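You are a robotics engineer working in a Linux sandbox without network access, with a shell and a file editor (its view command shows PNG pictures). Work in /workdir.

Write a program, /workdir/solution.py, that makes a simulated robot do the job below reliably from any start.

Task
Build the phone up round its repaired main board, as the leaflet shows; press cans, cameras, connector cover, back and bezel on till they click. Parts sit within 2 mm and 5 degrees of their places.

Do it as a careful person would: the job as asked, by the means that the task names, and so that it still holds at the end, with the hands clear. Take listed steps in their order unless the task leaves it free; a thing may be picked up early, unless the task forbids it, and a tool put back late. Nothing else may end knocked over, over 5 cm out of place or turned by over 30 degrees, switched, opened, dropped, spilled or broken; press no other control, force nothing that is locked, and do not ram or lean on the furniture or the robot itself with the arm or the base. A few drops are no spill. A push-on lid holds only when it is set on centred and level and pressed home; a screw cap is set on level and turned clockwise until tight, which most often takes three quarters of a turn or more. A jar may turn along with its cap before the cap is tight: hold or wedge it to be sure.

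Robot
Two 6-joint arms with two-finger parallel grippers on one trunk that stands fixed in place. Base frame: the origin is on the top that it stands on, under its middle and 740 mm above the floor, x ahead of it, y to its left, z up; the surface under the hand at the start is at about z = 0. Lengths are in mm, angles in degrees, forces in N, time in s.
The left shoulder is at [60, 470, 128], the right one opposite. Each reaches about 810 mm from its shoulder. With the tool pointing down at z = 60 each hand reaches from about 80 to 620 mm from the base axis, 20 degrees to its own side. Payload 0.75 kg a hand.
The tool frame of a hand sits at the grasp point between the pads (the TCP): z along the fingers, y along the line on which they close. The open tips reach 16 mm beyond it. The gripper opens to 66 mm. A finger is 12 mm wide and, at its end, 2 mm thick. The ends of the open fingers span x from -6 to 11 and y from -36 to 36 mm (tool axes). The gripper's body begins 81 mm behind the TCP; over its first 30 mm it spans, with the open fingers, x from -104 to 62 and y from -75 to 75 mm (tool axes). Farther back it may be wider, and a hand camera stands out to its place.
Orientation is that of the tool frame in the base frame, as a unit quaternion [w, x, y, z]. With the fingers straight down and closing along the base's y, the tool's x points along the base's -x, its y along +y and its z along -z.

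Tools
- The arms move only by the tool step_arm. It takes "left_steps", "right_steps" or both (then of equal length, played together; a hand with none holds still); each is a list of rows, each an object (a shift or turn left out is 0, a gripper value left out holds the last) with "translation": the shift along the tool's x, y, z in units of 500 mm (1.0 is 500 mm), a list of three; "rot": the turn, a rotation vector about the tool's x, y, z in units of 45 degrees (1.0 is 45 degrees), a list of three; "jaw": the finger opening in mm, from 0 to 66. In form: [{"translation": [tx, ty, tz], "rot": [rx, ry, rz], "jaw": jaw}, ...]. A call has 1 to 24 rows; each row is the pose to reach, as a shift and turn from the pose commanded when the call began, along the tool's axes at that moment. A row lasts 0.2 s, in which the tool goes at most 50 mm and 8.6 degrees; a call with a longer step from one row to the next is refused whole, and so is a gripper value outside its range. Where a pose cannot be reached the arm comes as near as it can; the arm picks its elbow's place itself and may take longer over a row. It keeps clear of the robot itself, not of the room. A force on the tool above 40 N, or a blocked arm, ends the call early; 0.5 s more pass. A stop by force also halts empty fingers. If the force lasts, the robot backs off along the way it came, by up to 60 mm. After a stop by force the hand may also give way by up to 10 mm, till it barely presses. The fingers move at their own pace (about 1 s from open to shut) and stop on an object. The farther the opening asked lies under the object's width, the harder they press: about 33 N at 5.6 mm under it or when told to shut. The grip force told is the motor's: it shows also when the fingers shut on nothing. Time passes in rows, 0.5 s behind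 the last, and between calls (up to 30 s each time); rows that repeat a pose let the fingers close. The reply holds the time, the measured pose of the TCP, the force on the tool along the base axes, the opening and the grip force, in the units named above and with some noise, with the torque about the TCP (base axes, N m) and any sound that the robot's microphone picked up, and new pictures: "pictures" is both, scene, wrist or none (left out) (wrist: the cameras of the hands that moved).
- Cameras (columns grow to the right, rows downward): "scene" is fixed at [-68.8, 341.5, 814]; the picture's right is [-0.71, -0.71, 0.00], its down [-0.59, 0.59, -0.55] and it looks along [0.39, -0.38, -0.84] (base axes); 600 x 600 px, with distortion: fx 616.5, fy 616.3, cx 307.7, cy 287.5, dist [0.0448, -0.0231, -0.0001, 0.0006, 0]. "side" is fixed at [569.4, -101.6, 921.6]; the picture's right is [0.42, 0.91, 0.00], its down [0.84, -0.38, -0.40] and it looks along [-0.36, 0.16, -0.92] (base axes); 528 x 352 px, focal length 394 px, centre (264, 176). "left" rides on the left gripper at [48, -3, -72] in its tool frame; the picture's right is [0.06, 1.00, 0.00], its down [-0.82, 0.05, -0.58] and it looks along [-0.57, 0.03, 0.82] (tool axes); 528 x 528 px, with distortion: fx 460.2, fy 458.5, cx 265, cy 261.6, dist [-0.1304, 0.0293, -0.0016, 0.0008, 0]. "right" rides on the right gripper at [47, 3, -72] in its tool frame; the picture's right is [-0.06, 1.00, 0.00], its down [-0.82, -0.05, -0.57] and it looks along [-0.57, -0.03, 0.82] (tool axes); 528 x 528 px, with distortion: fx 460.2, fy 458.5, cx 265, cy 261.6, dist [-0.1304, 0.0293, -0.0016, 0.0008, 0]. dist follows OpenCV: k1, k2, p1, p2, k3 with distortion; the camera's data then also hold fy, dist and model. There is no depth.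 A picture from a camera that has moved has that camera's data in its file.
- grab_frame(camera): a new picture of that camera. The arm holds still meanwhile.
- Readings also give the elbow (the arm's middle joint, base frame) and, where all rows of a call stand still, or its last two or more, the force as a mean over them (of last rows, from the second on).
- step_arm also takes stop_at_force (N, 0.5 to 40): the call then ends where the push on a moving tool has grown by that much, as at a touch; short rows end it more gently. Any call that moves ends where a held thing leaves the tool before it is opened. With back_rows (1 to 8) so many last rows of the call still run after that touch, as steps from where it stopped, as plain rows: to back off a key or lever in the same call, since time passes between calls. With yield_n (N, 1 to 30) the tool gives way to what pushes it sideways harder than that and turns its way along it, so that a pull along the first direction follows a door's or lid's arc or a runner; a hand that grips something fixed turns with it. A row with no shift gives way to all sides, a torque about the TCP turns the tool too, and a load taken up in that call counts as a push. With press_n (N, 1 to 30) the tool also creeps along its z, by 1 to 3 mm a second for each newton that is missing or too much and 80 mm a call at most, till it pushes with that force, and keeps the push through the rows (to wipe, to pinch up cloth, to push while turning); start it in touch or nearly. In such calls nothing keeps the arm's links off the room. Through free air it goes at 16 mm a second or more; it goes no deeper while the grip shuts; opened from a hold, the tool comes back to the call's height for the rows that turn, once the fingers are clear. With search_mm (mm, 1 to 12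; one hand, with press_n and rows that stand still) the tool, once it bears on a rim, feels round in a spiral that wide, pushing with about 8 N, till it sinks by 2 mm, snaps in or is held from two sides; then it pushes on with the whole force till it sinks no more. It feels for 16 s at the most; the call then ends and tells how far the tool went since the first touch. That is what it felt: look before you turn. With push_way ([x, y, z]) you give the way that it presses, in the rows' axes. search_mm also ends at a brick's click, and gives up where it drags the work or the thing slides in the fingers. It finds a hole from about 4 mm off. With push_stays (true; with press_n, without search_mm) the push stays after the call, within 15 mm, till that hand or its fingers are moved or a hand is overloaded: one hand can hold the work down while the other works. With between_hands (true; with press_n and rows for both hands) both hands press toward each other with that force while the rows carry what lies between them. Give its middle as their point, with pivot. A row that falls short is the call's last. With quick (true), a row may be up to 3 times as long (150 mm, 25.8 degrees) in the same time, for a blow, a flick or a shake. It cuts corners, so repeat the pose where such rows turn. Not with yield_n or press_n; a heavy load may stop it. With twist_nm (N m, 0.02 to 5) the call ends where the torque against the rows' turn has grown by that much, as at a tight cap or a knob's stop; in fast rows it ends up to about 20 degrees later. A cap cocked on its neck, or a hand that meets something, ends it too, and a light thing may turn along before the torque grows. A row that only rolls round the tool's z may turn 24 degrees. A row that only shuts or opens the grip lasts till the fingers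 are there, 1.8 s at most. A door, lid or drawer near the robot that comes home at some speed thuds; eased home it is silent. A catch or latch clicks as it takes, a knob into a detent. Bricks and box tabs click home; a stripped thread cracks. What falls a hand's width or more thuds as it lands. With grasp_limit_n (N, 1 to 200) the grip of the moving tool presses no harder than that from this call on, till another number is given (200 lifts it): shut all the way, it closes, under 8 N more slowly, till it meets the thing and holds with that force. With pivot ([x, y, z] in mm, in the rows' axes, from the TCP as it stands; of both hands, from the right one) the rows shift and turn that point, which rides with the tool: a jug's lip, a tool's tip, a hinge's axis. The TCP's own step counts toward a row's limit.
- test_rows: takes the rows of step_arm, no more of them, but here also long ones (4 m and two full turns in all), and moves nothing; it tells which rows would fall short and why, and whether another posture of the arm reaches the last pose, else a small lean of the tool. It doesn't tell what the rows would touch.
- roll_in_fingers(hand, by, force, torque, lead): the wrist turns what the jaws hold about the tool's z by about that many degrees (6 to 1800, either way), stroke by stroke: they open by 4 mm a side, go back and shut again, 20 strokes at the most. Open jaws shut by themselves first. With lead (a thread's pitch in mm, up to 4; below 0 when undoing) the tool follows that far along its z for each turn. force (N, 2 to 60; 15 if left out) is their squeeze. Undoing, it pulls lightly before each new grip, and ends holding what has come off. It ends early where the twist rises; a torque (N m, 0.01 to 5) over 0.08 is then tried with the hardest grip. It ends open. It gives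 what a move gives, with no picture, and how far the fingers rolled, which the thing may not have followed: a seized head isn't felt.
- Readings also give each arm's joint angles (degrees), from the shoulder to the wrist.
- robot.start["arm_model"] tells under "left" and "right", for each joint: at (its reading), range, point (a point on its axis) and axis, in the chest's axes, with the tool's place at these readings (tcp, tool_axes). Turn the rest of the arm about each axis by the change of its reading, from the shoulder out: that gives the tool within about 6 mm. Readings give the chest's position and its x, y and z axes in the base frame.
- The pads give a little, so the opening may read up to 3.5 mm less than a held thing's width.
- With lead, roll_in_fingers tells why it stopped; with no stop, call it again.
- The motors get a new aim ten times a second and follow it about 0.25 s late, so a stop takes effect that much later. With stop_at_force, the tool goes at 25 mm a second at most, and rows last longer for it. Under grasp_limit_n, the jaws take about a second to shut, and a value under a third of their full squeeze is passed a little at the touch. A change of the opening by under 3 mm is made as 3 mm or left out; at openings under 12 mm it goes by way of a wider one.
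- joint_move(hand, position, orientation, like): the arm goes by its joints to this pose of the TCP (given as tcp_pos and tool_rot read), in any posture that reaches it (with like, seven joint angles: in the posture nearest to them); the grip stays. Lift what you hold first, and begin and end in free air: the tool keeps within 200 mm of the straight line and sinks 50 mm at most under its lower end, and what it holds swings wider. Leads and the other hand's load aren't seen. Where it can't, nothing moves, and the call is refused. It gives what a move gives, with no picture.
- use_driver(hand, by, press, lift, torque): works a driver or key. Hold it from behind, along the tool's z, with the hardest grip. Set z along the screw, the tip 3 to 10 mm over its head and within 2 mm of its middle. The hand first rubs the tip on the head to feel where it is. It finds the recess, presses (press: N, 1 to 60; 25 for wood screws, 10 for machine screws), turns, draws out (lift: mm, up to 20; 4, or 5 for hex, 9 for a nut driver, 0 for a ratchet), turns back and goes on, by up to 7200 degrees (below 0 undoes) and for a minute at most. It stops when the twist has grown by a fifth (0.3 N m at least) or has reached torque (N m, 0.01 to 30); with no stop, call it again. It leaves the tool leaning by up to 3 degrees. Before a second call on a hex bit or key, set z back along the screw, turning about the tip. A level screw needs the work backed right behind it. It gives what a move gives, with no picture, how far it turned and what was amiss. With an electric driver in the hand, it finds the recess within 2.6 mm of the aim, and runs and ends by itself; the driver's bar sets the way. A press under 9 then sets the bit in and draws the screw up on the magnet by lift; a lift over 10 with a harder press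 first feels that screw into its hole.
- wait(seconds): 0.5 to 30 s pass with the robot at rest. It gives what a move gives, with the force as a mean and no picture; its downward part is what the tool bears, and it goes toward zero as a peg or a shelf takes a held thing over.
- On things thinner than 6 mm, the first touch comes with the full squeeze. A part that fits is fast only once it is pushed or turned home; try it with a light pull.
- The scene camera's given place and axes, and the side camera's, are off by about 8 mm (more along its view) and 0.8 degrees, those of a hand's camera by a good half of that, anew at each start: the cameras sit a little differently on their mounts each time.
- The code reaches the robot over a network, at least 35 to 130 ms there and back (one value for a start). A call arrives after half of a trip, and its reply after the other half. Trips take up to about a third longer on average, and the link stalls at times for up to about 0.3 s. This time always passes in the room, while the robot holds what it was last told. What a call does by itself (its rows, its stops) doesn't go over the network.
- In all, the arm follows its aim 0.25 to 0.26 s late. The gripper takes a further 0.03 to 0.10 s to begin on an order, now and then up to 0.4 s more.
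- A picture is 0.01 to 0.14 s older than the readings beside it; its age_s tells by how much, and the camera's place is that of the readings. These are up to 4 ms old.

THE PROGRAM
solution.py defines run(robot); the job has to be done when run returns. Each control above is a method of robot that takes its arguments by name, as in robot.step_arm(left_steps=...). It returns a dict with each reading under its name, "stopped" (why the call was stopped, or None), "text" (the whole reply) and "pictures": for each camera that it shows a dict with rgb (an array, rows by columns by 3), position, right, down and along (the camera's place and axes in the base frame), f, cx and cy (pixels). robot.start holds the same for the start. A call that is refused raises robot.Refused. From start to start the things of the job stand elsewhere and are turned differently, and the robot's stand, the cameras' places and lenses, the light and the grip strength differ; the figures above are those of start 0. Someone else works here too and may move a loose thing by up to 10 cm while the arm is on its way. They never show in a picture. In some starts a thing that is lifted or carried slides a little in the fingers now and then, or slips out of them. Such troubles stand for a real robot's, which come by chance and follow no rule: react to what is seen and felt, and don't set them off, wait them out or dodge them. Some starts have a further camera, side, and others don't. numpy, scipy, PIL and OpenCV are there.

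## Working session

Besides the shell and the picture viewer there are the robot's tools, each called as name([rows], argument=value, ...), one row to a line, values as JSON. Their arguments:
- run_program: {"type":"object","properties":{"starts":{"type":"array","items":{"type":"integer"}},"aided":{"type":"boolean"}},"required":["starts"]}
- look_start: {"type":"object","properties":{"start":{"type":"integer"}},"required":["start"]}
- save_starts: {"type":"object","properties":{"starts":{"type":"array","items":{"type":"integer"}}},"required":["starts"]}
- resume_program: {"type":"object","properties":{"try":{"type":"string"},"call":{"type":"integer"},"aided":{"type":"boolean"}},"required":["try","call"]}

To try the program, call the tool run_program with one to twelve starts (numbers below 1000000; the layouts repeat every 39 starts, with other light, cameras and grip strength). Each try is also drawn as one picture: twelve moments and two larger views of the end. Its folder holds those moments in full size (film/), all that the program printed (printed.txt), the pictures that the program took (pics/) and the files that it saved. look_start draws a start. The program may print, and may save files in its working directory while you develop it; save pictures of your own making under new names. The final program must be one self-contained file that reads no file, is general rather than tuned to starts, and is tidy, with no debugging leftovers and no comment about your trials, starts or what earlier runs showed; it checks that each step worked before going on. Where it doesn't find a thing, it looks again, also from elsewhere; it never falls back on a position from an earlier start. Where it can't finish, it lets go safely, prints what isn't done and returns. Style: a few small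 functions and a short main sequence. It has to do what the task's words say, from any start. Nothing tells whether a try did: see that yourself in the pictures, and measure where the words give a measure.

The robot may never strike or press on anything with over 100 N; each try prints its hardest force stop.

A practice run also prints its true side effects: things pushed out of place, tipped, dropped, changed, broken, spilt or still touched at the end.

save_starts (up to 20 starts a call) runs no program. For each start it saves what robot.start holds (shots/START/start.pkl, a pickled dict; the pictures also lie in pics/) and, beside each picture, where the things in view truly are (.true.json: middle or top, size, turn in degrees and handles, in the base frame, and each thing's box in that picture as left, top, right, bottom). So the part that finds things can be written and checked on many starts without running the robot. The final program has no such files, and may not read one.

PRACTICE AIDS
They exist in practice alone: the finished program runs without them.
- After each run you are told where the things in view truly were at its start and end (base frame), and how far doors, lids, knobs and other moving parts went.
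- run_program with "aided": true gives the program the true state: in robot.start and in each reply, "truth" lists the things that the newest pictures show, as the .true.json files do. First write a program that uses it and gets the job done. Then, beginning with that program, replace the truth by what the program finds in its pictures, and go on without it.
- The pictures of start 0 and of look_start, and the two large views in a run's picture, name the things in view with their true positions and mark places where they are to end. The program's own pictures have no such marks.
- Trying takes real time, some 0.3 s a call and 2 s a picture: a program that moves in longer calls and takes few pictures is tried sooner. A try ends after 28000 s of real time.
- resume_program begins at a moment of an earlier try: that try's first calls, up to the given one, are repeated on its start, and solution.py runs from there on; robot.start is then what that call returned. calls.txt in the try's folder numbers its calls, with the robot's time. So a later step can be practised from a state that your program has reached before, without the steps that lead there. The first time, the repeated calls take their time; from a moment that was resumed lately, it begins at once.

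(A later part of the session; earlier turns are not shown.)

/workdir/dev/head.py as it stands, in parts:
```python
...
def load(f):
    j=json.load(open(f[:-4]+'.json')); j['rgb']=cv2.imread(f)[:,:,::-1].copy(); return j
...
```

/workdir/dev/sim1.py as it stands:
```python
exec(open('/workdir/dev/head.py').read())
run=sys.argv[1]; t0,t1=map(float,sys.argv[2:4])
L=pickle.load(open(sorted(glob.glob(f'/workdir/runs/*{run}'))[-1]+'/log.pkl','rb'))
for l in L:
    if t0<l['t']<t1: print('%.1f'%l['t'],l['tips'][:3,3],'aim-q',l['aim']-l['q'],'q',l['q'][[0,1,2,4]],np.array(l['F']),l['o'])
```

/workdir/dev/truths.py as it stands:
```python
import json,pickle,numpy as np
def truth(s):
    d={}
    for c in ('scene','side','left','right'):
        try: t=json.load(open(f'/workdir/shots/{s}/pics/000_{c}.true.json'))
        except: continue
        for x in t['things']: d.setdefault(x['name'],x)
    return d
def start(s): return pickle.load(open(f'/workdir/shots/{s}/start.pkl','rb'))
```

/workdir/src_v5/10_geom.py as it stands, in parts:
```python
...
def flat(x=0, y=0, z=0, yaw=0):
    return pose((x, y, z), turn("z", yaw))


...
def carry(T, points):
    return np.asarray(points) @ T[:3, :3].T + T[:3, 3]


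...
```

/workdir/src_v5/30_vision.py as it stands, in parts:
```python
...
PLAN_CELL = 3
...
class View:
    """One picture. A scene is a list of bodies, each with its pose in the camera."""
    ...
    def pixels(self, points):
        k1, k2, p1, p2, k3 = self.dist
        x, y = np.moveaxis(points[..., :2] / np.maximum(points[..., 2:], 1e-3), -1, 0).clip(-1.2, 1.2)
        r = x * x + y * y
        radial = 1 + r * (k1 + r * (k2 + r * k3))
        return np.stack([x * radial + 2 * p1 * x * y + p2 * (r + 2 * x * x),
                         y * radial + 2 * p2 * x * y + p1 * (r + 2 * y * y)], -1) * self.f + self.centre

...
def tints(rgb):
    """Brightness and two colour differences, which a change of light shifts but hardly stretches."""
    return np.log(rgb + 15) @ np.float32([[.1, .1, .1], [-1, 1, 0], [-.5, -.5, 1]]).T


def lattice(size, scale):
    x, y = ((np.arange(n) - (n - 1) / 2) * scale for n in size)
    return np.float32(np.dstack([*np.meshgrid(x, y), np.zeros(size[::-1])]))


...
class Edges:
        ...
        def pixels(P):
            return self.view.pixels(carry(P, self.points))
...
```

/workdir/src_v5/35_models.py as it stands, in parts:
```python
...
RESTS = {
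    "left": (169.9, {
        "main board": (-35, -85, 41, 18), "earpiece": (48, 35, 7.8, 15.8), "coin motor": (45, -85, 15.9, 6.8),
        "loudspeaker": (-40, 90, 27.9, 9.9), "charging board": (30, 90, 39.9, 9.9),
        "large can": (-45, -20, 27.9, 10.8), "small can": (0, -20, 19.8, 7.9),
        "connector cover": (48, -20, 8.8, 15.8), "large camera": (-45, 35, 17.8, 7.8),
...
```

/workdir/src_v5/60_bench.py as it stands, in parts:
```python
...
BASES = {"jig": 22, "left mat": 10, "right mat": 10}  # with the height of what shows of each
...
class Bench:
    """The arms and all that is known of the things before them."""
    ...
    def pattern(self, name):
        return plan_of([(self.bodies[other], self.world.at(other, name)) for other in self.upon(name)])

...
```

View /workdir/dev/m.png

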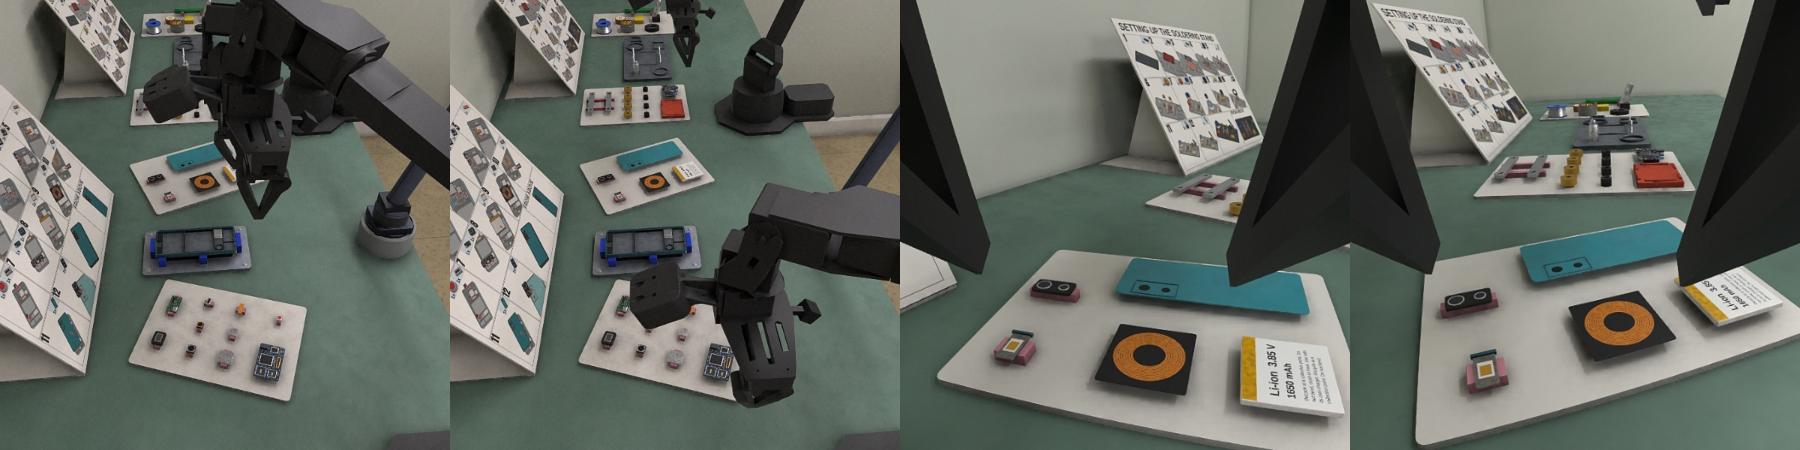

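```bash
cd /workdir; for s in 20 21 23 24 26 27 28; do echo "--- $s"; sed -n '1,/\(DONE\|FAILED\) coil/p' runs/041_start$s/printed.txt | grep -v "dropped$" | sed 's/coil plate/coil/g; s/confirm/cf/; s/  */ /g' | cut -c1-110; done
```

```text
--- 20
DROP battery 0.28 t=75 [([259.0, -131.0, 5.0], -44.0, 6)]
cf battery True [ 254. -131. 4.] -> [ 253.4 -130.4 3.9] tilt 7 t=104
regrip battery 51.1 [0.66 0.06 0.3 ]
DONE battery t=187
coil: the coil is not where it should be
cf coil False [ 297. -178. 13.] -> [ 296.9 -177.6 12.7] tilt 0 t=218
cf coil True [ 294. -158. 13.] -> [ 294.5 -157.8 12.5] tilt 16 t=230
DROP coil 0.41 t=269 [([318.0, -92.0, 4.0], -64.0, 6)]
cf coil True [314. -91. 3.] -> [313.8 -91.1 3.1] tilt 6 t=299
grip coil right [ 0. 0. -2.52] yaw -0 lean 4 battery
DROP coil 0.67 t=350 [([340.0, -60.0, 14.0], -90.0, 30)]
cf coil True [336. -58. 13.] -> [336. -58.3 13.2] tilt 30 t=381
DROP coil 0.57 t=428 [([345.0, -62.0, 15.0], -83.0, 27)]
cf coil True [341. -60. 15.] -> [340.7 -60.2 14.6] tilt 27 t=459
DONE coil t=523
--- 21
DROP battery 0.45 t=83 [([247.0, -111.0, 9.0], -74.0, 14)]
cf battery True [ 243. -111. 8.] -> [ 243.1 -110.9 7.2] tilt 14 t=113
DONE battery t=176
DROP coil 0.21 t=214 [([265.0, -136.0, 11.0], -54.0, 12)]
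cf coil True [ 262. -134. 10.] -> [ 261.5 -134.3 9.8] tilt 12 t=246
DROP coil 0.32 t=288 [([294.0, -91.0, 10.0], -59.0, 20)]
cf coil True [290. -90. 8.] -> [289.5 -90.3 8.5] tilt 19 t=321
grip coil left [ 0. 0. -2.08] yaw -0 lean 0 battery
coil: the left hand cannot reach there
coil: the battery is not where it should be
cf coil True [360. 0. 30.] -> [360. 1.1 30. ] tilt 2 t=463
DONE coil t=463
--- 23
DROP battery 0.62 t=80 [([303.0, -108.0, 10.0], -92.0, 6)]
cf battery True [ 308. -108. 9.] -> [ 308.3 -108.3 8.6] tilt 5 t=110
grip battery right [ 0. 0. -0.64] yaw -0 lean 0 frame
DONE battery t=188
DROP coil 0.29 t=224 [([342.0, -138.0, 5.0], -93.0, 0)]
cf coil True [ 347. -139. 5.] -> [ 346.9 -138.6 4.7] tilt 0 t=255
DROP coil 0.15 t=305 [([345.0, -124.0, 7.0], -93.0, 4)]
cf coil True [ 349. -124. 7.] -> [ 348.9 -124.7 6.7] tilt 4 t=337
DROP coil 0.18 t=384 [([346.0, -113.0, 13.0], -94.0, 29)]
cf coil True [ 351. -113. 13.] -> [ 350.8 -113.5 12.8] tilt 28 t=416
DONE coil t=490
--- 24
DROP battery 0.29 t=82 [([215.0, -152.0, 9.0], -89.0, 13)]
cf battery True [ 209. -153. 8.] -> [ 209.1 -152.8 8. ] tilt 13 t=113
DONE battery t=171
coil: the coil is not where it should be
cf coil False [ 262. -206. 13.] -> [ 262.2 -205.9 13.1] tilt 0 t=203
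cf coil True [ 275. -205. 13.] -> [ 275.3 -205.4 12.9] tilt 0 t=214
DROP coil 0.52 t=257 [([290.0, -125.0, 5.0], -94.0, 10)]
cf coil True [ 286. -126. 5.] -> [ 285.7 -125.9 4.7] tilt 9 t=290
DROP coil 0.56 t=333 [([300.0, -121.0, 6.0], -87.0, 11)]
cf coil True [ 295. -122. 5.] -> [ 295.3 -121.6 5.4] tilt 10 t=365
DROP coil 0.89 t=402 [([302.0, -58.0, 31.0], -89.0, 3)]
cf coil True [298. -59. 30.] -> [298. -59. 30.7] tilt 3 t=434
grip coil right [0. 0. 0.17] yaw -0 lean 0 battery
coil: stopped in row 5 (right hand): the held thing left the tool
cf coil True [297. -60. 30.] -> [297.3 -59.6 30.7] tilt 3 t=496
grip coil right [13.43 -0. -0.68] yaw -0 lean 0 battery
coil: stopped in row 8 (right hand): the held thing left the tool
cf coil True [301. -53. 31.] -> [301.1 -53.1 30.9] tilt 0 t=562
grip coil right [ 0. 0. -0.64] yaw -0 lean 0 battery
regrip coil 45.4 [-1.66 -5.91 0.37]
regrip coil 55.9 [-0.59 -0.58 -0.62]
regrip coil 55.9 [-0.36 -0.59 -0.22]
coil: the coil was not gripped
cf coil True [298. -53. 31.] -> [297.9 -52.6 30.9] tilt 1 t=691
grip coil right [ 0. 0. -0.44] yaw -0 lean 0 battery
regrip coil 55.3 [-0.48 -0.8 -0.27]
regrip coil 55.9 [-0.2 -0.56 -0.78]
regrip coil 0.0 [-0.05 -0.14 1.32]
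coil: the coil was not gripped
cf coil True [298. -53. 31.] -> [298. -52.5 30.6] tilt 2 t=774
FAILED coil the coil would not go in [([302.0, -52.0, 30.0], -90.0, 2)]
--- 26
DROP battery 0.93 t=80 [([289.0, -62.0, 34.0], -90.0, 2)]
cf battery True [288. -59. 33.] -> [287.6 -59.1 32.8] tilt 1 t=110
DONE battery t=168
DROP coil 0.78 t=203 [([278.0, -117.0, 6.0], -101.0, 11)]
cf coil True [ 276. -114. 5.] -> [ 276.2 -113.8 5.5] tilt 10 t=234
grip coil right [13.43 -0. -1.19] yaw -0 lean 0 battery
DROP coil 0.21 t=266 [([278.0, -119.0, 6.0], -102.0, 10)]
cf coil True [ 277. -116. 5.] -> [ 276.7 -116.5 5.3] tilt 9 t=297
DROP coil 0.37 t=334 [([277.0, -124.0, 5.0], -93.0, 10)]
cf coil True [ 275. -121. 4.] -> [ 275.2 -121.1 4.8] tilt 9 t=366
DONE coil t=413
--- 27
DROP battery 0.56 t=77 [([291.0, -101.0, 20.0], -98.0, 37)]
cf battery True [294. -98. 20.] -> [294.7 -97.5 19.5] tilt 35 t=107
battery: stopped in row 15 (right hand): the held thing left the tool
cf battery True [305. -47. 26.] -> [305. -46.6 25.8] tilt 1 t=177
DONE battery t=177
DROP coil 0.94 t=215 [([303.0, -58.0, 32.0], -91.0, 2)]
cf coil True [306. -55. 31.] -> [306.1 -54.7 31.3] tilt 1 t=245
grip coil right [ 0. 0. -0.74] yaw -0 lean 0 battery
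coil: stopped in row 5 (right hand): the held thing left the tool
cf coil True [306. -55. 31.] -> [305.7 -55.5 30.9] tilt 4 t=310
grip coil right [13.43 -0. -0.78] yaw -0 lean 0 battery
DROP coil 0.21 t=346 [([302.0, -59.0, 31.0], -90.0, 4)]
cf coil True [305. -56. 31.] -> [305.5 -56. 30.9] tilt 4 t=376
grip coil right [13.43 -0. -0.86] yaw -0 lean 0 battery
coil: stopped in row 6 (right hand): the held thing left the tool
cf coil True [306. -55. 31.] -> [305.8 -55.2 30.8] tilt 3 t=436
grip coil right [13.43 -0. -0.53] yaw -0 lean 0 battery
regrip coil 51.2 [ 0.11 -0.05 0.03]
DONE coil t=515
--- 28
DROP battery 0.39 t=76 [([242.0, -161.0, 5.0], -84.0, 6)]
cf battery True [ 247. -163. 4.] -> [ 247.6 -163.3 3.8] tilt 6 t=106
DONE battery t=159
DROP coil 0.40 t=195 [([290.0, -148.0, 4.0], -83.0, 6)]
cf coil True [ 296. -151. 3.] -> [ 295.6 -151.6 2.9] tilt 6 t=226
grip coil right [ 0. 0. -2.06] yaw -0 lean 0 battery
DROP coil 0.86 t=264 [([300.0, -64.0, 32.0], -89.0, 2)]
cf coil True [306. -67. 31.] -> [306.1 -67.1 31.4] tilt 1 t=294
grip coil right [ 0. 0. -1.7] yaw 90 lean 0 battery
regrip coil 53.1 [-0.02 -0.39 0.57]
DROP coil 0.42 t=349 [([302.0, -58.0, 31.0], -90.0, 3)]
cf coil True [307. -61. 30.] -> [307.4 -60.9 30.4] tilt 3 t=382
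grip coil right [13.43 -0. -0.43] yaw -0 lean 0 battery
coil: stopped in row 9 (right hand): the held thing left the tool
cf coil True [308. -53. 30.] -> [307.7 -53.5 29.6] tilt 2 t=446
DONE coil t=446
```

```bash
cd /workdir; cat > dev/t2.py <<'E'
from head import *
class R: pass
def bench_for(s):
    r=R(); r.start=start(s); return Bench(r)
def spot2(self,camera,pattern,middle,reach):
    filled = np.where(self.clear[..., None], self.rgb, np.median(self.rgb[::4, ::4], (0, 1))).astype(np.float32)
    filled = tints(cv2.GaussianBlur(filled, (0, 0), .4 * PLAN_CELL * self.f[0] / norm(camera[:3, 3] - middle)))
    spread, finds = int(reach / PLAN_CELL), []
    grid = lattice(np.array(pattern.shape[1::-1]) + 2 * spread, PLAN_CELL)
    for yaw in np.arange(-180, 180, 5):
        uv = self.pixels(carry(np.float32(inv(camera) @ flat(*middle, yaw)), grid))
        plan = cv2.remap(filled, np.float32(uv), None, cv2.INTER_LINEAR, borderMode=cv2.BORDER_REPLICATE)
        _, best, _, cell = cv2.minMaxLoc(cv2.matchTemplate(plan, pattern, cv2.TM_CCOEFF_NORMED))
        finds.append((best, flat(*middle, yaw) @ flat(*(np.array(cell) - spread) * PLAN_CELL)))
    return finds
def true_bases(s):
    t=truth(s); out={}
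    for side,key,rest in (('left','repaired main board','main board'),('right','teal phone back','back')):
        x=t[key]; out[side+' mat']=flat(*x['centre'][:2],0,x['yaw'])@inv(flat(*RESTS[side][1][rest][:2]))
    ph={1:(308,0),22:(308,0)}
    x=t.get('open phone frame'); out['jig']=flat(*x['centre'][:2],0,-90) if x else flat(308,-50,0,-90)
    return out
if __name__=='__main__':
    b=bench_for(0); P={n:b.pattern(n) for n in BASES}
    for d in sorted(glob.glob('/workdir/runs/03[89]_start*')+glob.glob('/workdir/runs/041_start*')):
        s=int(d.split('start')[-1]); tb=true_bases(s%39); line='%3d'%s
        for f in sorted(glob.glob(d+'/pics/00?_scene.png')):
            v=View(load(f))
            if '/000' in f: line+=' cam %s'%v.given[:3,3].round().astype(int)
            line+=' |'
            for n,h in BASES.items():
                c=spot2(v,v.given,P[n],(300,{'j':0,'l':200,'r':-200}[n[0]],h),200)
                ok=[x for x,T in c if norm((T-tb[n])[:2,3])<50]; bad=[x for x,T in c if norm((T-tb[n])[:2,3])>=50]
                line+=' %.2f/%.2f'%(max(ok,default=0),max(bad,default=0))
        print(line,flush=True)
E
cd dev; time python3 t2.py
```

```text
  0 cam [-69 342 814] | 0.70/0.31 0.72/0.28 0.95/0.79 | 0.71/0.32 0.73/0.28 0.96/0.79
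 12 cam [-49 501 875] | 0.65/0.30 0.79/0.26 0.95/0.79 | 0.65/0.31 0.65/0.26 0.96/0.79
 14 cam [574 543 643] | 0.50/0.27 0.65/0.24 0.90/0.70 | 0.48/0.27 0.65/0.25 0.92/0.77
 19 cam [ 12 -78 964] | 0.21/0.55 0.72/0.31 0.93/0.78 | 0.20/0.73 0.74/0.31 0.95/0.79
 22 cam [-332  596  630] | 0.45/0.27 0.63/0.29 0.90/0.74 | 0.46/0.27 0.62/0.29 0.90/0.74
  3 cam [-349  446  584] | 0.39/0.28 0.70/0.27 0.91/0.71 | 0.39/0.28 0.69/0.27 0.91/0.71
 31 cam [-366  520  332] | 0.35/0.24 0.44/0.28 0.00/0.77 | 0.35/0.24 0.44/0.28 0.00/0.78
  4 cam [-335  818  764] | 0.37/0.27 0.49/0.30 0.91/0.71 | 0.37/0.31 0.21/0.30 0.91/0.71
  5 cam [-108  328  806] | 0.71/0.32 0.77/0.30 0.94/0.74 | 0.71/0.31 0.77/0.29 0.94/0.74
  9 cam [ 10 511 754] | 0.56/0.31 0.72/0.30 0.95/0.76 | 0.56/0.31 0.74/0.30 0.95/0.76
 40 cam [ 298 -647  688] | 0.57/0.31 0.59/0.30 0.95/0.80 | 0.50/0.31 0.64/0.29 0.67/0.54
 41 cam [-314  407  710] | 0.55/0.29 0.68/0.28 0.93/0.73 | 0.55/0.29 0.68/0.28 0.93/0.74
 45 cam [-374  652  940] | 0.55/0.28 0.67/0.29 0.93/0.70 | 0.55/0.28 0.68/0.29 0.93/0.71
 46 cam [-95 473 777] | 0.60/0.29 0.76/0.30 0.94/0.75 | 0.60/0.29 0.78/0.30 0.94/0.75
 47 cam [-281  544  470] | 0.39/0.28 0.58/0.27 0.88/0.75 | 0.39/0.26 0.58/0.27 0.88/0.77
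 49 cam [-33 518 794] | 0.65/0.31 0.69/0.32 0.94/0.78 | 0.66/0.31 0.50/0.32 0.94/0.78
 50 cam [-162  547  716] | 0.53/0.29 0.73/0.26 0.92/0.77 | 0.53/0.29 0.72/0.27 0.92/0.78
 52 cam [-234  436  707] | 0.53/0.28 0.76/0.27 0.94/0.76 | 0.53/0.27 0.76/0.27 0.94/0.76
 54 cam [-225  536  698] | 0.42/0.29 0.70/0.29 0.93/0.77 | 0.42/0.29 0.70/0.29 0.93/0.77
 55 cam [-18 501 800] | 0.62/0.31 0.73/0.29 0.93/0.78 | 0.62/0.31 0.57/0.29 0.94/0.78
 56 cam [-120  546  715] | 0.58/0.30 0.60/0.30 0.93/0.78 | 0.58/0.30 0.71/0.29 0.93/0.78
 57 cam [-175  499  659] | 0.56/0.32 0.65/0.27 0.91/0.68 | 0.57/0.32 0.66/0.27 0.91/0.68
 20 cam [-62 450 802] | 0.71/0.33 0.77/0.28 0.93/0.65 | 0.72/0.33 0.67/0.28 0.93/0.66
 21 cam [571 547 734] | 0.52/0.24 0.60/0.26 0.90/0.66 | 0.51/0.24 0.43/0.24 0.92/0.76
 23 cam [-94 448 797] | 0.58/0.30 0.76/0.28 0.94/0.78 | 0.58/0.30 0.76/0.28 0.95/0.79
 24 cam [-310  363  696] | 0.58/0.32 0.73/0.27 0.92/0.74 | 0.58/0.32 0.73/0.27 0.92/0.74
 25 cam [334 646 672] | 0.59/0.27 0.73/0.28 0.82/0.59 | 0.59/0.28 0.26/0.21 0.93/0.70
 26 cam [-195  468  657] | 0.49/0.31 0.66/0.28 0.94/0.76 | 0.50/0.31 0.67/0.28 0.94/0.76
 27 cam [-231  506  622] | 0.41/0.29 0.68/0.26 0.93/0.78 | 0.41/0.29 0.68/0.28 0.93/0.78
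 28 cam [ -7 448 791] | 0.65/0.33 0.75/0.28 0.95/0.76 | 0.66/0.33 0.69/0.28 0.95/0.77
real	1m47.627s
user	1m45.569s
sys	0m0.517s
```

```bash
cd /workdir; grep -n -A48 "grip coil plate left" runs/041_start21/full.txt | grep -v "sd \[0.[0-9 ]* 0.[0-9 ]* 1.5" | cut -c1-140 | tail -34; python3 dev/sim1.py 041_start21 352 362
```

```text
238-  v063 jig              n  76 share 0.44 [0.2  0.02 0.07 0.01 0.04 0.02] sd [0.27 0.19 0.37 0.12] 0.0s g2
239-  v063 frame            n  11 share nan None sd [0.4  0.28 0.36 0.24] 0.0s g0
240-  v063 coil plate       n 403 share 0.79 [-0.23  0.03  0.15  0.13  0.22  0.19] sd [0.31 0.18 0.18 0.5 ] 0.2s g1
241-  v064 jig              n  88 share 0.69 [ 0.01 -0.02 -0.03 -0.05  0.   -0.  ] sd [0.28 0.21 0.38 0.12] 0.1s g0
242-  v064 frame            n  55 share 0.81 [ 0.02  0.11 -0.04  0.01 -0.03 -0.01] sd [0.38 0.25 0.36 0.24] 0.0s g0
243-  v064 coil plate       n 401 share 0.84 [ 0.02 -0.02  0.    0.19 -0.21  0.04] sd [0.11 0.11 0.14 0.34] 0.1s g2
244-  ok held coil plate 51.2 [ 0.13  0.03 -2.  ] tilt 19
245-coil plate: the left hand cannot reach there
246-== recover t=378 coil plate left
247-  v065 jig              n 193 share 0.78 [-5.87 -3.02 -0.63 -0.09 -0.16 -4.66] sd [ 5.  5. 10.  3.] 0.7s g2
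248-  v065 jig              n 260 share 0.79 [ 0.01 -0.07  0.27 -0.07 -0.02 -0.06] sd [1.25 1.25 2.5  0.75] 0.2s g0
249-== place t=385 coil plate left
250-  v066 jig              n   5 share nan None sd [0.62 0.59 0.47 0.12] 0.0s g0
251-  v066 frame            n 331 share 0.34 [ 0.49 -0.11 -0.08  0.01  0.05  0.03] sd [0.69 0.63 0.48 0.31] 0.2s g0
252-  v066 battery          n  15 share 0.13 [ 0.03  0.04 -0.   -0.    0.    0.01] sd [0.75 0.68 0.52 0.41] 0.1s g0
253-  v066 coil plate       n 396 share 0.83 [ 0.03 -0.05  0.01  0.33 -0.2  -0.12] sd [0.5  0.5  1.   2.01] 0.4s g1
254-coil plate: the battery is not where it should be
255-== recover t=391 coil plate left
256-  v067 jig              n 184 share 0.77 [-9.23  0.19 -0.44 -0.01 -0.05 -4.61] sd [ 5.  5. 10.  3.] 0.8s g2
257-  v067 jig              n 206 share 0.77 [ 0.03 -0.02  0.09  0.01 -0.04 -0.02] sd [1.25 1.25 2.5  0.75] 0.2s g2
258-== place t=397 coil plate left
259-  v068 jig              n  24 share 0.91 [-0.12  0.21 -0.06  0.01 -0.02 -0.02] sd [0.58 0.54 0.45 0.11] 0.1s g2
260-  v068 frame            n 361 share 0.30 [ 0.59  0.08  0.08 -0.03  0.05 -0.05] sd [0.45 0.39 0.3  0.36] 0.2s g1
261-  v068 battery          n  19 share 0.30 [ 0.55  0.08  0.07 -0.    0.08 -0.2 ] sd [0.54 0.5  0.37 0.49] 0.1s g2
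262-  v068 coil plate       n 399 share 0.83 [-0.03 -0.02 -0.01  0.07 -0.01  0.01] sd [0.5  0.5  1.01 2.01] 0.3s g0
263-  v069 jig              n   6 share nan None sd [0.29 0.3  0.33 0.11] 0.0s g0
264-  v069 frame            n 309 share 0.36 [ 0.64  0.1   0.05 -0.03  0.06 -0.06] sd [0.48 0.43 0.34 0.36] 0.2s g0
265-  v069 battery          n  12 share 0.00 [-0. -0. -0.  0.  0. -0.] sd [0.57 0.53 0.4  0.49] 0.1s g0
266-  v069 coil plate       n 394 share 0.82 [ 0.   -0.    0.    0.01 -0.01 -0.02] sd [0.06 0.05 0.12 0.17] 0.1s g0
267-  settle 11s [-0.41  0.11 -9.76  0.26  0.16 -0.08] -> [ 0.04 -0.26  0.02  0.09  0.16  0.15]
268-  v070 jig              n  77 share 0.59 [-0.11 -0.12 -0.24 -0.   -0.09 -0.  ] sd [0.31 0.31 0.35 0.11] 0.1s g2
269-  v070 frame            n 373 share 0.36 [ 0.72 -0.26 -0.02 -0.    0.04  0.01] sd [0.39 0.42 0.23 0.36] 0.2s g0
270-  v070 battery          n   0 share nan None sd [0.49 0.52 0.31 0.49] 0.0s g0
271-  v070 coil plate       n 297 share 0.78 [-0.   -0.   -0.01  0.01  0.01 -0.01] sd [0.04 0.04 0.09 0.13] 0.1s g0
353.3 [289.42 -91.46  10.71] aim-q [ 0.04  0.4   0.02 -0.33 -0.11  0.3 ] q [69.39 42.56 66.01 49.6 ] [-1.2  0.8  0.1] 58.0
355.3 [290.49 -90.6   10.31] aim-q [ 0.08  0.42 -0.09 -0.03 -0.08  0.18] q [69.35 42.54 66.12 49.57] [-6.3 17.1 -2.3] 58.0
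357.1 [290.64 -90.91  10.52] aim-q [ 0.05  0.42 -0.07  0.08 -0.01  0.09] q [69.38 42.54 66.1  49.5 ] [-4.6 12.8 -2.4] 58.0
358.9 [289.79 -91.8    8.31] aim-q [ 0.    0.07  0.17 -0.13 -0.01 -0.11] q [69.43 42.89 65.86 49.5 ] [ 1.4 -5.   0.4] 58.0
359.9 [289.88 -92.     8.31] aim-q [-0.13 -0.12  0.72 -0.1  -0.38 -0.24] q [69.43 42.94 65.77 49.54] [  3.7 -12.2   2. ] 58.0
361.0 [289.64 -90.46   6.71] aim-q [-0.09 -0.29  0.42 -0.12 -0.08 -0.01] q [69.38 42.84 66.23 49.35] [  6.4 -16.5   0.5] 58.0
361.8 [289.74 -90.46   6.71] aim-q [ 0.02 -0.11  0.14 -0.17  0.03  0.12] q [69.37 42.85 66.21 49.36] [ 2.4 -5.2 -1.2] 58.0
```

```bash
cd /workdir && wc -l src/*.py && cat src/00_head.py src/10_geom.py src/30_vision.py
```

```text
   23 src/00_head.py
  111 src/10_geom.py
  257 src/30_vision.py
   74 src/35_models.py
   51 src/40_kin.py
  213 src/50_arm.py
  155 src/60_bench.py
   98 src/65_find.py
  297 src/70_parts.py
  103 src/80_main.py
 1382 total
"""Builds the phone up part by part, with the hand cameras guiding every pick and every placing."""
import re
from contextlib import suppress
from dataclasses import dataclass
from itertools import product

import cv2
import numpy as np
from numpy.linalg import inv, norm, solve
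from scipy import fft
from scipy.linalg import block_diag
from scipy.optimize import linprog
from scipy.spatial.transform import Rotation


class Trouble(Exception):
    """A step did not work."""


class Hopeless(Exception):
    """Trying again will not help."""


# ---------------------------------------------------------------- geometry (mm, degrees)


def turn(axis, degrees):
    return cv2.Rodrigues(np.radians(degrees) * np.eye(3)["xyz".index(axis)])[0]


def pose(xyz=(0, 0, 0), rot=np.eye(3)):
    T = np.eye(4)
    T[:3, :3], T[:3, 3] = rot, xyz
    return T


def flat(x=0, y=0, z=0, yaw=0):
    return pose((x, y, z), turn("z", yaw))


def twist(v):
    """The pose of a shift and a rotation vector."""
    return pose(v[:3], cv2.Rodrigues(np.radians(v[3:]))[0])


def untwist(T):
    return np.r_[T[:3, 3], Rotation.from_matrix(T[:3, :3]).as_rotvec(degrees=True)]


def adjoint(T):
    """Turns a small twist of frame T into the same twist in T's parent."""
    A = block_diag(T[:3, :3], T[:3, :3])
    A[:3, 3:] = np.radians(np.cross(T[:3, 3], T[:3, :3].T).T)
    return A


def carry(T, points):
    return np.asarray(points) @ T[:3, :3].T + T[:3, 3]


def unit(v):
    return v / (norm(v, axis=-1, keepdims=True) + 1e-9)


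def yaw_of(T):
    return np.degrees(np.arctan2(T[1, 0], T[0, 0]))


def tilt_of(T):
    return np.degrees(np.arccos(min(T[2, 2], 1)))


class World:
    """A tree of frames, with a Kalman filter over the errors of all their poses."""

    def __init__(self):
        self.parent, self.nominal, self.error, self.slot = {}, {}, {}, {}
        self.cov = np.zeros((0, 0))

    def put(self, name, parent, T, spread):
        if name not in self.slot:
            self.slot[name] = slice(len(self.cov), len(self.cov) + 6)
            self.cov = np.pad(self.cov, (0, 6))
        self.parent[name], self.nominal[name], self.error[name] = parent, T, np.eye(4)
        self.cov[self.slot[name]] = self.cov[:, self.slot[name]] = 0
        self.loosen(name, spread)

    def move(self, name, parent, spread):
        """Hang a frame on another parent, where it is now."""
        change = np.eye(len(self.cov))
        change[self.slot[name]] = self.lever(name, parent)
        self.cov = change @ self.cov @ change.T
        self.nominal[name], self.error[name], self.parent[name] = self.at(name, parent), np.eye(4), parent
        self.loosen(name, spread)

    def loosen(self, name, spread):
        self.cov[self.slot[name], self.slot[name]] += np.diag(np.square(spread))

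    def chain(self, name):
        """Each frame from the root down to this one, with its pose in the base frame."""
        if name is None:
            return [(None, np.eye(4))]
        above = self.chain(self.parent[name])
        return above + [(name, above[-1][1] @ self.nominal[name] @ self.error[name])]

    def at(self, name, within=None):
        return inv(self.chain(within)[-1][1]) @ self.chain(name)[-1][1]

    def lever(self, name, within):
        """How the errors of all frames twist one frame as seen from another."""
        H, back = np.zeros((6, len(self.cov))), inv(self.at(name))
        for end, sign in (name, 1), (within, -1):
            for frame, T in self.chain(end)[1:]:
                H[:, self.slot[frame]] += sign * adjoint(back @ T)
        return H

    def doubt(self, name, within):
        H = self.lever(name, within)
        return H @ self.cov @ H.T + 1e-6 * np.eye(6)

    def correct(self, name, within, fit):
        """Take in where a picture showed one frame within another."""
        total = np.zeros(len(self.cov))
        for _ in range(3):
            H, miss = self.lever(name, within), untwist(inv(fit.pose) @ self.at(name, within))
            gain = self.cov @ H.T @ inv(np.eye(6) + fit.information @ H @ self.cov @ H.T)
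            step = gain @ (fit.pull - fit.information @ (miss - H @ total)) - total
            total += step
            for frame, slot in self.slot.items():
                self.error[frame] = self.error[frame] @ twist(step[slot])
        self.cov -= gain @ fit.information @ H @ self.cov
        self.cov = (self.cov + self.cov.T) / 2


# ---------------------------------------------------------------- seeing

EDGE_NOISE = 1.2  # pixels
PLAN_CELL = 3


def outline(x, y, w, h, r, spacing):
    """Points round a rounded rectangle, and the outward normals there."""
    points, normals = [], []
    for k, (u, v) in enumerate([(1, 1), (-1, 1), (-1, -1), (1, -1)]):
        corner = np.array([u * (w / 2 - r), v * (h / 2 - r)])
        n = int(np.ceil(r * 1.57 / spacing))
        a = np.pi / 2 * (k + (np.arange(n) + .5) / max(n, 1))
        arc = np.c_[np.cos(a), np.sin(a)]
        out = np.array([(0, 1), (-1, 0), (0, -1), (1, 0)][k])
        length = (h if k % 2 else w) - 2 * r
        n = int(round(length / spacing))
        along = np.outer((np.arange(n) + .5) / max(n, 1) * length, (-out[1], out[0]))
        points += [corner + r * arc, corner + r * out + along]
        normals += [arc, np.tile(out, (n, 1))]
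    return np.vstack(points) + (x, y), np.vstack(normals)


class Body:
    """A rigid thing as a height map of rounded rectangles, each painted over the ones before."""
    CELL = .1

    def __init__(self, bottom, shapes):
        self.bottom, self.shapes = bottom, shapes
        self.tops = np.array([-np.inf] + [s[5] for s in shapes])
        self.colours = np.array([(0, 0, 0)] + [s[6] for s in shapes], float)
        self.metal = np.array([False] + [s[6] in METALS for s in shapes])
        self.flank = np.array([1] + [np.nan if s[6] == TIN else .8 for s in shapes])  # tin sides mirror the ground
        self.half = np.max([np.abs(s[:2]) + np.array(s[2:4]) / 2 for s in shapes], 0) + 1
        self.map = np.zeros((2 * self.half / self.CELL).astype(int)[::-1], np.uint8)
        for k, shape in enumerate(shapes, 1):
            rim = (outline(*shape[:5], self.CELL)[0] + self.half) / self.CELL
            cv2.fillConvexPoly(self.map, rim.astype(np.int32), k)
        self.levels = np.unique(np.r_[self.tops[1:], np.arange(bottom, self.tops.max(), .3)])[::-1]
        self.points, self.tangents = map(np.vstack, zip(*map(self.edges, range(len(shapes)))))

    def at(self, xy):
        cell = ((xy + self.half) / self.CELL).astype(int)
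        return self.map[cell[..., 1].clip(0, len(self.map) - 1), cell[..., 0].clip(0, self.map.shape[1] - 1)]

    def edges(self, k):
        """Points on the upper and lower edges of one shape, with the edges' directions."""
        shape = self.shapes[k]
        size = max(shape[2:4])
        xy, out = outline(*shape[:5], np.clip(size / 40, min(size / 8, .7), 3))
        inner, outer = self.at(xy - .2 * out), self.at(xy + .2 * out)
        high = np.maximum(self.tops[inner], self.tops[outer])
        low = np.minimum(self.tops[inner], self.tops[outer]).clip(self.bottom)
        own = (inner == k + 1) & (outer <= k)
        step = own & (high - low > .3)
        tangent = np.c_[-out[:, 1], out[:, 0], 0 * high]
        return np.r_[np.c_[xy, high][own], np.c_[xy, low][step]], np.r_[tangent[own], tangent[step]]

    def cast(self, T, rays, gleam):
        """Depth and colour where the camera's rays meet this body, whose pose in the camera is T."""
        eye, rays = inv(T)[:3, 3], rays @ T[:3, :3]
        depth, colour = np.full(len(rays), np.inf), np.zeros((len(rays), 3))
        t = (self.levels - eye[2]) / np.minimum(rays[:, 2:], -1e-3)
        ends = eye[:2] + t[:, [0, -1], None] * rays[:, None, :2]
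        near = np.flatnonzero(((ends.min(1) < self.half) & (ends.max(1) > -self.half)).all(1) & (t[:, 0] > 0))
        shape = self.at(eye[:2] + t[near, :, None] * rays[near, None, :2])
        inside = self.tops[shape] >= self.levels
        hit = np.flatnonzero(inside.any(1))
        level = inside[hit].argmax(1)
        shape = shape[hit, level]
        shade = np.where(self.tops[shape] > self.levels[level], self.flank[shape], np.where(self.metal[shape], gleam, 1))
        depth[near[hit]], colour[near[hit]] = t[near[hit], level], self.colours[shape] * shade[:, None]
        return depth, colour.clip(0, 250)


class View:
    """One picture. A scene is a list of bodies, each with its pose in the camera."""

    def __init__(self, picture):
        self.rgb = cv2.GaussianBlur(picture["rgb"].astype(np.float32), (0, 0), .7)
        self.f = np.array([picture["f"], picture.get("fy", picture["f"])])
        self.centre = np.array([picture["cx"], picture["cy"]])
        self.dist = picture.get("dist", np.zeros(5))
        axes = np.array([picture["right"], picture["down"], picture["along"]]).T
        self.given = pose(picture["position"], Rotation.from_matrix(axes).as_matrix())
        self.clear = np.zeros(self.rgb.shape[:2], np.uint8)
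        self.clear[4:-4, 4:-4] = 1

    def pixels(self, points):
        k1, k2, p1, p2, k3 = self.dist
        x, y = np.moveaxis(points[..., :2] / np.maximum(points[..., 2:], 1e-3), -1, 0).clip(-1.2, 1.2)
        r = x * x + y * y
        radial = 1 + r * (k1 + r * (k2 + r * k3))
        return np.stack([x * radial + 2 * p1 * x * y + p2 * (r + 2 * x * x),
                         y * radial + 2 * p2 * x * y + p1 * (r + 2 * y * y)], -1) * self.f + self.centre

    def sample(self, uv, blur=0):
        image = cv2.GaussianBlur(self.rgb, (0, 0), blur) if blur else self.rgb
        return cv2.remap(image, uv.astype(np.float32), None, cv2.INTER_LINEAR)

    def shows(self, uv):
        return self.clear[uv[..., 1].clip(0, len(self.clear) - 1).astype(int),
                          uv[..., 0].clip(0, self.clear.shape[1] - 1).astype(int)] > 0

    def edges(self, body, T, scene, gleam):
        """The edge points of a body that should show in a scene, with the change of colour at each."""
        points, tangents = carry(T, body.points), body.tangents @ T[:3, :3].T
        shown = self.shows(self.pixels(points))
        points, aside = points[shown], self.aside(points[shown], tangents[shown])
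        rays = np.r_[points + 1.3 * aside, points - 1.3 * aside] / np.tile(points[:, 2:], (2, 1))
        depth, colour = np.full(len(rays), np.inf), np.tile(np.array(TABLE, float), (len(rays), 1))
        for other, P in scene:
            d, c = other.cast(P, rays, gleam)
            colour[d < depth], depth = c[d < depth], np.minimum(d, depth)
        ahead, behind = colour.reshape(2, -1, 3)
        contrast = norm(unit(ahead) - unit(behind), axis=1) + np.abs(np.log(ahead.sum(1) / behind.sum(1)))
        good = (norm(ahead - behind, axis=1) > 22) & (contrast > .25)
        good &= np.abs(depth.reshape(2, -1).min(0) - points[:, 2]) < 1 + points[:, 2] / 150
        return Edges(self, T, points[good], aside[good], (ahead - behind)[good])

    def aside(self, points, tangents):
        """A step of one pixel across each edge."""
        return unit(np.cross(points, tangents)) * points[:, 2:] / self.f[0]

    def spot(self, camera, pattern, middle, reach):
        """Poses, best first, at which a pattern lies flat within reach of a point."""
        filled = np.where(self.clear[..., None], self.rgb, np.median(self.rgb[::4, ::4], (0, 1))).astype(np.float32)
        filled = tints(cv2.GaussianBlur(filled, (0, 0), .4 * PLAN_CELL * self.f[0] / norm(camera[:3, 3] - middle)))
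        spread, finds = int(reach / PLAN_CELL), []
        grid = lattice(np.array(pattern.shape[1::-1]) + 2 * spread, PLAN_CELL)
        for yaw in np.arange(-180, 180, 5):
            uv = self.pixels(carry(np.float32(inv(camera) @ flat(*middle, yaw)), grid))
            plan = cv2.remap(filled, np.float32(uv), None, cv2.INTER_LINEAR, borderMode=cv2.BORDER_REPLICATE)
            _, best, _, cell = cv2.minMaxLoc(cv2.matchTemplate(plan, pattern, cv2.TM_CCOEFF_NORMED))
            finds.append((best, flat(*middle, yaw) @ flat(*(np.array(cell) - spread) * PLAN_CELL)))
        return best_first(finds)


def best_first(scored):
    return [item for _, item in sorted(scored, key=lambda pair: -pair[0])]


def tints(rgb):
    """Brightness and two colour differences, which a change of light shifts but hardly stretches."""
    return np.log(rgb + 15) @ np.float32([[.1, .1, .1], [-1, 1, 0], [-.5, -.5, 1]]).T


def lattice(size, scale):
    x, y = ((np.arange(n) - (n - 1) / 2) * scale for n in size)
    return np.float32(np.dstack([*np.meshgrid(x, y), np.zeros(size[::-1])]))


def plan_of(things):
    """Bodies at their poses on the table, seen from straight above; the first is the largest."""
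    size = (2 * (things[0][0].half + 5) / PLAN_CELL).astype(int)
    grid = lattice(3 * size, PLAN_CELL / 3)
    image = np.tile(np.float32(TABLE), (*grid.shape[:2], 1))
    for body, T in things:
        shape = body.at(carry(inv(T), grid)[..., :2])
        image[shape > 0] = body.colours[shape[shape > 0]]
    return tints(cv2.resize(cv2.GaussianBlur(image, (0, 0), 1.5), size, interpolation=cv2.INTER_AREA))


class Edges:
    """Edge points of one thing, in its own frame, to be matched to a picture."""

    def __init__(self, view, T, points, aside, change):
        self.view, self.change = view, change
        self.points, self.aside = carry(inv(T), points), aside @ T[:3, :3]

    def project(self, T):
        """Places and normals in the picture, and how a twist of pose T shifts each edge along its normal."""
        def pixels(P):
            return self.view.pixels(carry(P, self.points))
        uv = pixels(T)
        normals = unit(self.view.pixels(carry(T, self.points + self.aside)) - uv)
        return uv, normals, np.stack([((pixels(T @ twist(e / 100)) - uv) * normals).sum(1) * 100
                                      for e in np.eye(6)], 1)

    def offsets(self, uv, normals, reach):
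        """How far along its normal each edge truly lies, and a weight for that."""
        line = uv[:, None] + np.arange(-reach - 1, reach + 1.1, .5)[:, None] * normals[:, None]
        value = (self.view.sample(line) * unit(self.change)[:, None]).sum(2)
        slope = (value[:, 2:] - value[:, :-2]) * self.view.shows(line[:, 1:-1])
        steps = np.arange(-reach, reach + .1, .5)
        before, middle, after = slope[:, :-2], slope[:, 1:-1], slope[:, 2:]
        peaks = np.where((middle > before) & (middle >= after) & (before * after != 0), middle, 0)
        best = (np.sqrt(peaks.clip(0)) * np.exp(-(steps / reach) ** 2 / 2)).argmax(1)
        a, b, c, peak = (x[np.arange(len(uv)), best] for x in (before, middle, after, peaks))
        fine = .25 * (a - c) / np.minimum(a - 2 * b + c, -1e-6)
        return steps[best] + fine.clip(-.3, .3), ((peak - 2) / 6).clip(0, 1)

    def scores(self, T, moves, blur):
        """For each twist of pose T, how well the colours on both sides of the edges match."""
        some = np.linspace(0, len(self.points) - 1, min(len(self.points), 150)).astype(int)
        points, aside, change = self.points[some], self.aside[some] * blur, self.change[some]
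        turned = T[:3, :3] @ Rotation.from_rotvec(moves[:, 3:], degrees=True).as_matrix()
        uv = self.view.pixels(np.float32(np.r_[points + aside, points - aside]) @ np.float32(turned).mT
                              + np.float32(carry(T, moves[:, None, :3])))
        ahead, behind = np.split(self.view.sample(uv, blur / 2), 2, axis=1)
        along = ((ahead - behind) * unit(change)).sum(2)
        across = norm(ahead - behind - along[..., None] * unit(change), axis=2)
        seen = np.logical_and(*np.split(self.view.shows(uv), 2, axis=1))
        return (np.tanh(2 * (along - across * (along > 0)) / norm(change, axis=1).clip(40)) * seen).mean(1)

    def search(self, T, doubt):
        """Coarse to fine, the twists of pose T that are worth refining."""
        random, J = np.random.default_rng(0), self.project(T)[2]
        scatter = np.sqrt(((J @ doubt) * J).sum(1).mean())
        if scatter < 1.2:
            return []

        def draw(cov, count):
            return random.normal(size=(count, 6)) @ np.linalg.cholesky(cov).T
        blur = np.clip(scatter / 3, 1.5, 7)
        moves = 1.3 * draw(doubt, int(np.clip(30 * scatter ** 2, 200, 3000)))
        for _ in range(2 if scatter < 4 else 5):
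            odds = self.scores(T, moves, blur) - .002 * ((moves @ inv(doubt)) * moves).sum(1)
            best = moves[np.argsort(-odds)[:16]]
            near = inv(inv(doubt) + 6 * J.T @ J / len(J) / blur ** 2)
            moves, blur = np.r_[best, np.repeat(best, 20, 0) + draw(near, 320)], max(1.5, blur * .7)
        return best[[0, 3, 9]]

    def align(self, T, doubt, move, reaches):
        """Refine a twist of pose T by least squares."""
        prior = inv(doubt)
        for reach in reaches:
            uv, normals, J = self.project(T @ twist(move))
            (offset, weight), step = self.offsets(uv, normals, reach), np.zeros(6)
            noise = EDGE_NOISE ** 2 * max(1, len(uv) / 150)
            for _ in range(4):
                miss = offset - J @ step
                w = weight / (1 + (4 * miss / reach) ** 2) ** 2 / noise
                information = J.T @ (J * w[:, None])
                step = solve(information + prior, J.T @ (w * offset) - prior @ move)
            move = move + step
        met = (weight > .1) * np.exp(-(miss / 1.2) ** 2)
        share = met.sum() / max(self.view.shows(uv).sum(), .6 * len(uv))
        return Fit(T @ twist(move), share, move, information, prior @ move)

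    def fit(self, T, doubt):
        if len(self.points) < 12:
            return Fit(T, np.nan)
        fits = [self.align(T, doubt, move, (4, 3, 2)) for move in (np.zeros(6), *self.search(T, doubt))]
        best = max(fits, key=lambda fit: fit.share - .002 * fit.move @ fit.pull)
        return self.align(T, doubt, best.move, (2, 2))


@dataclass
class Fit:
    """A pose in a picture, the share of edges that met there, and how firmly and which way they pull on it."""
    pose: np.ndarray
    share: float
    move: np.ndarray = None
    information: np.ndarray = None
    pull: np.ndarray = None
```

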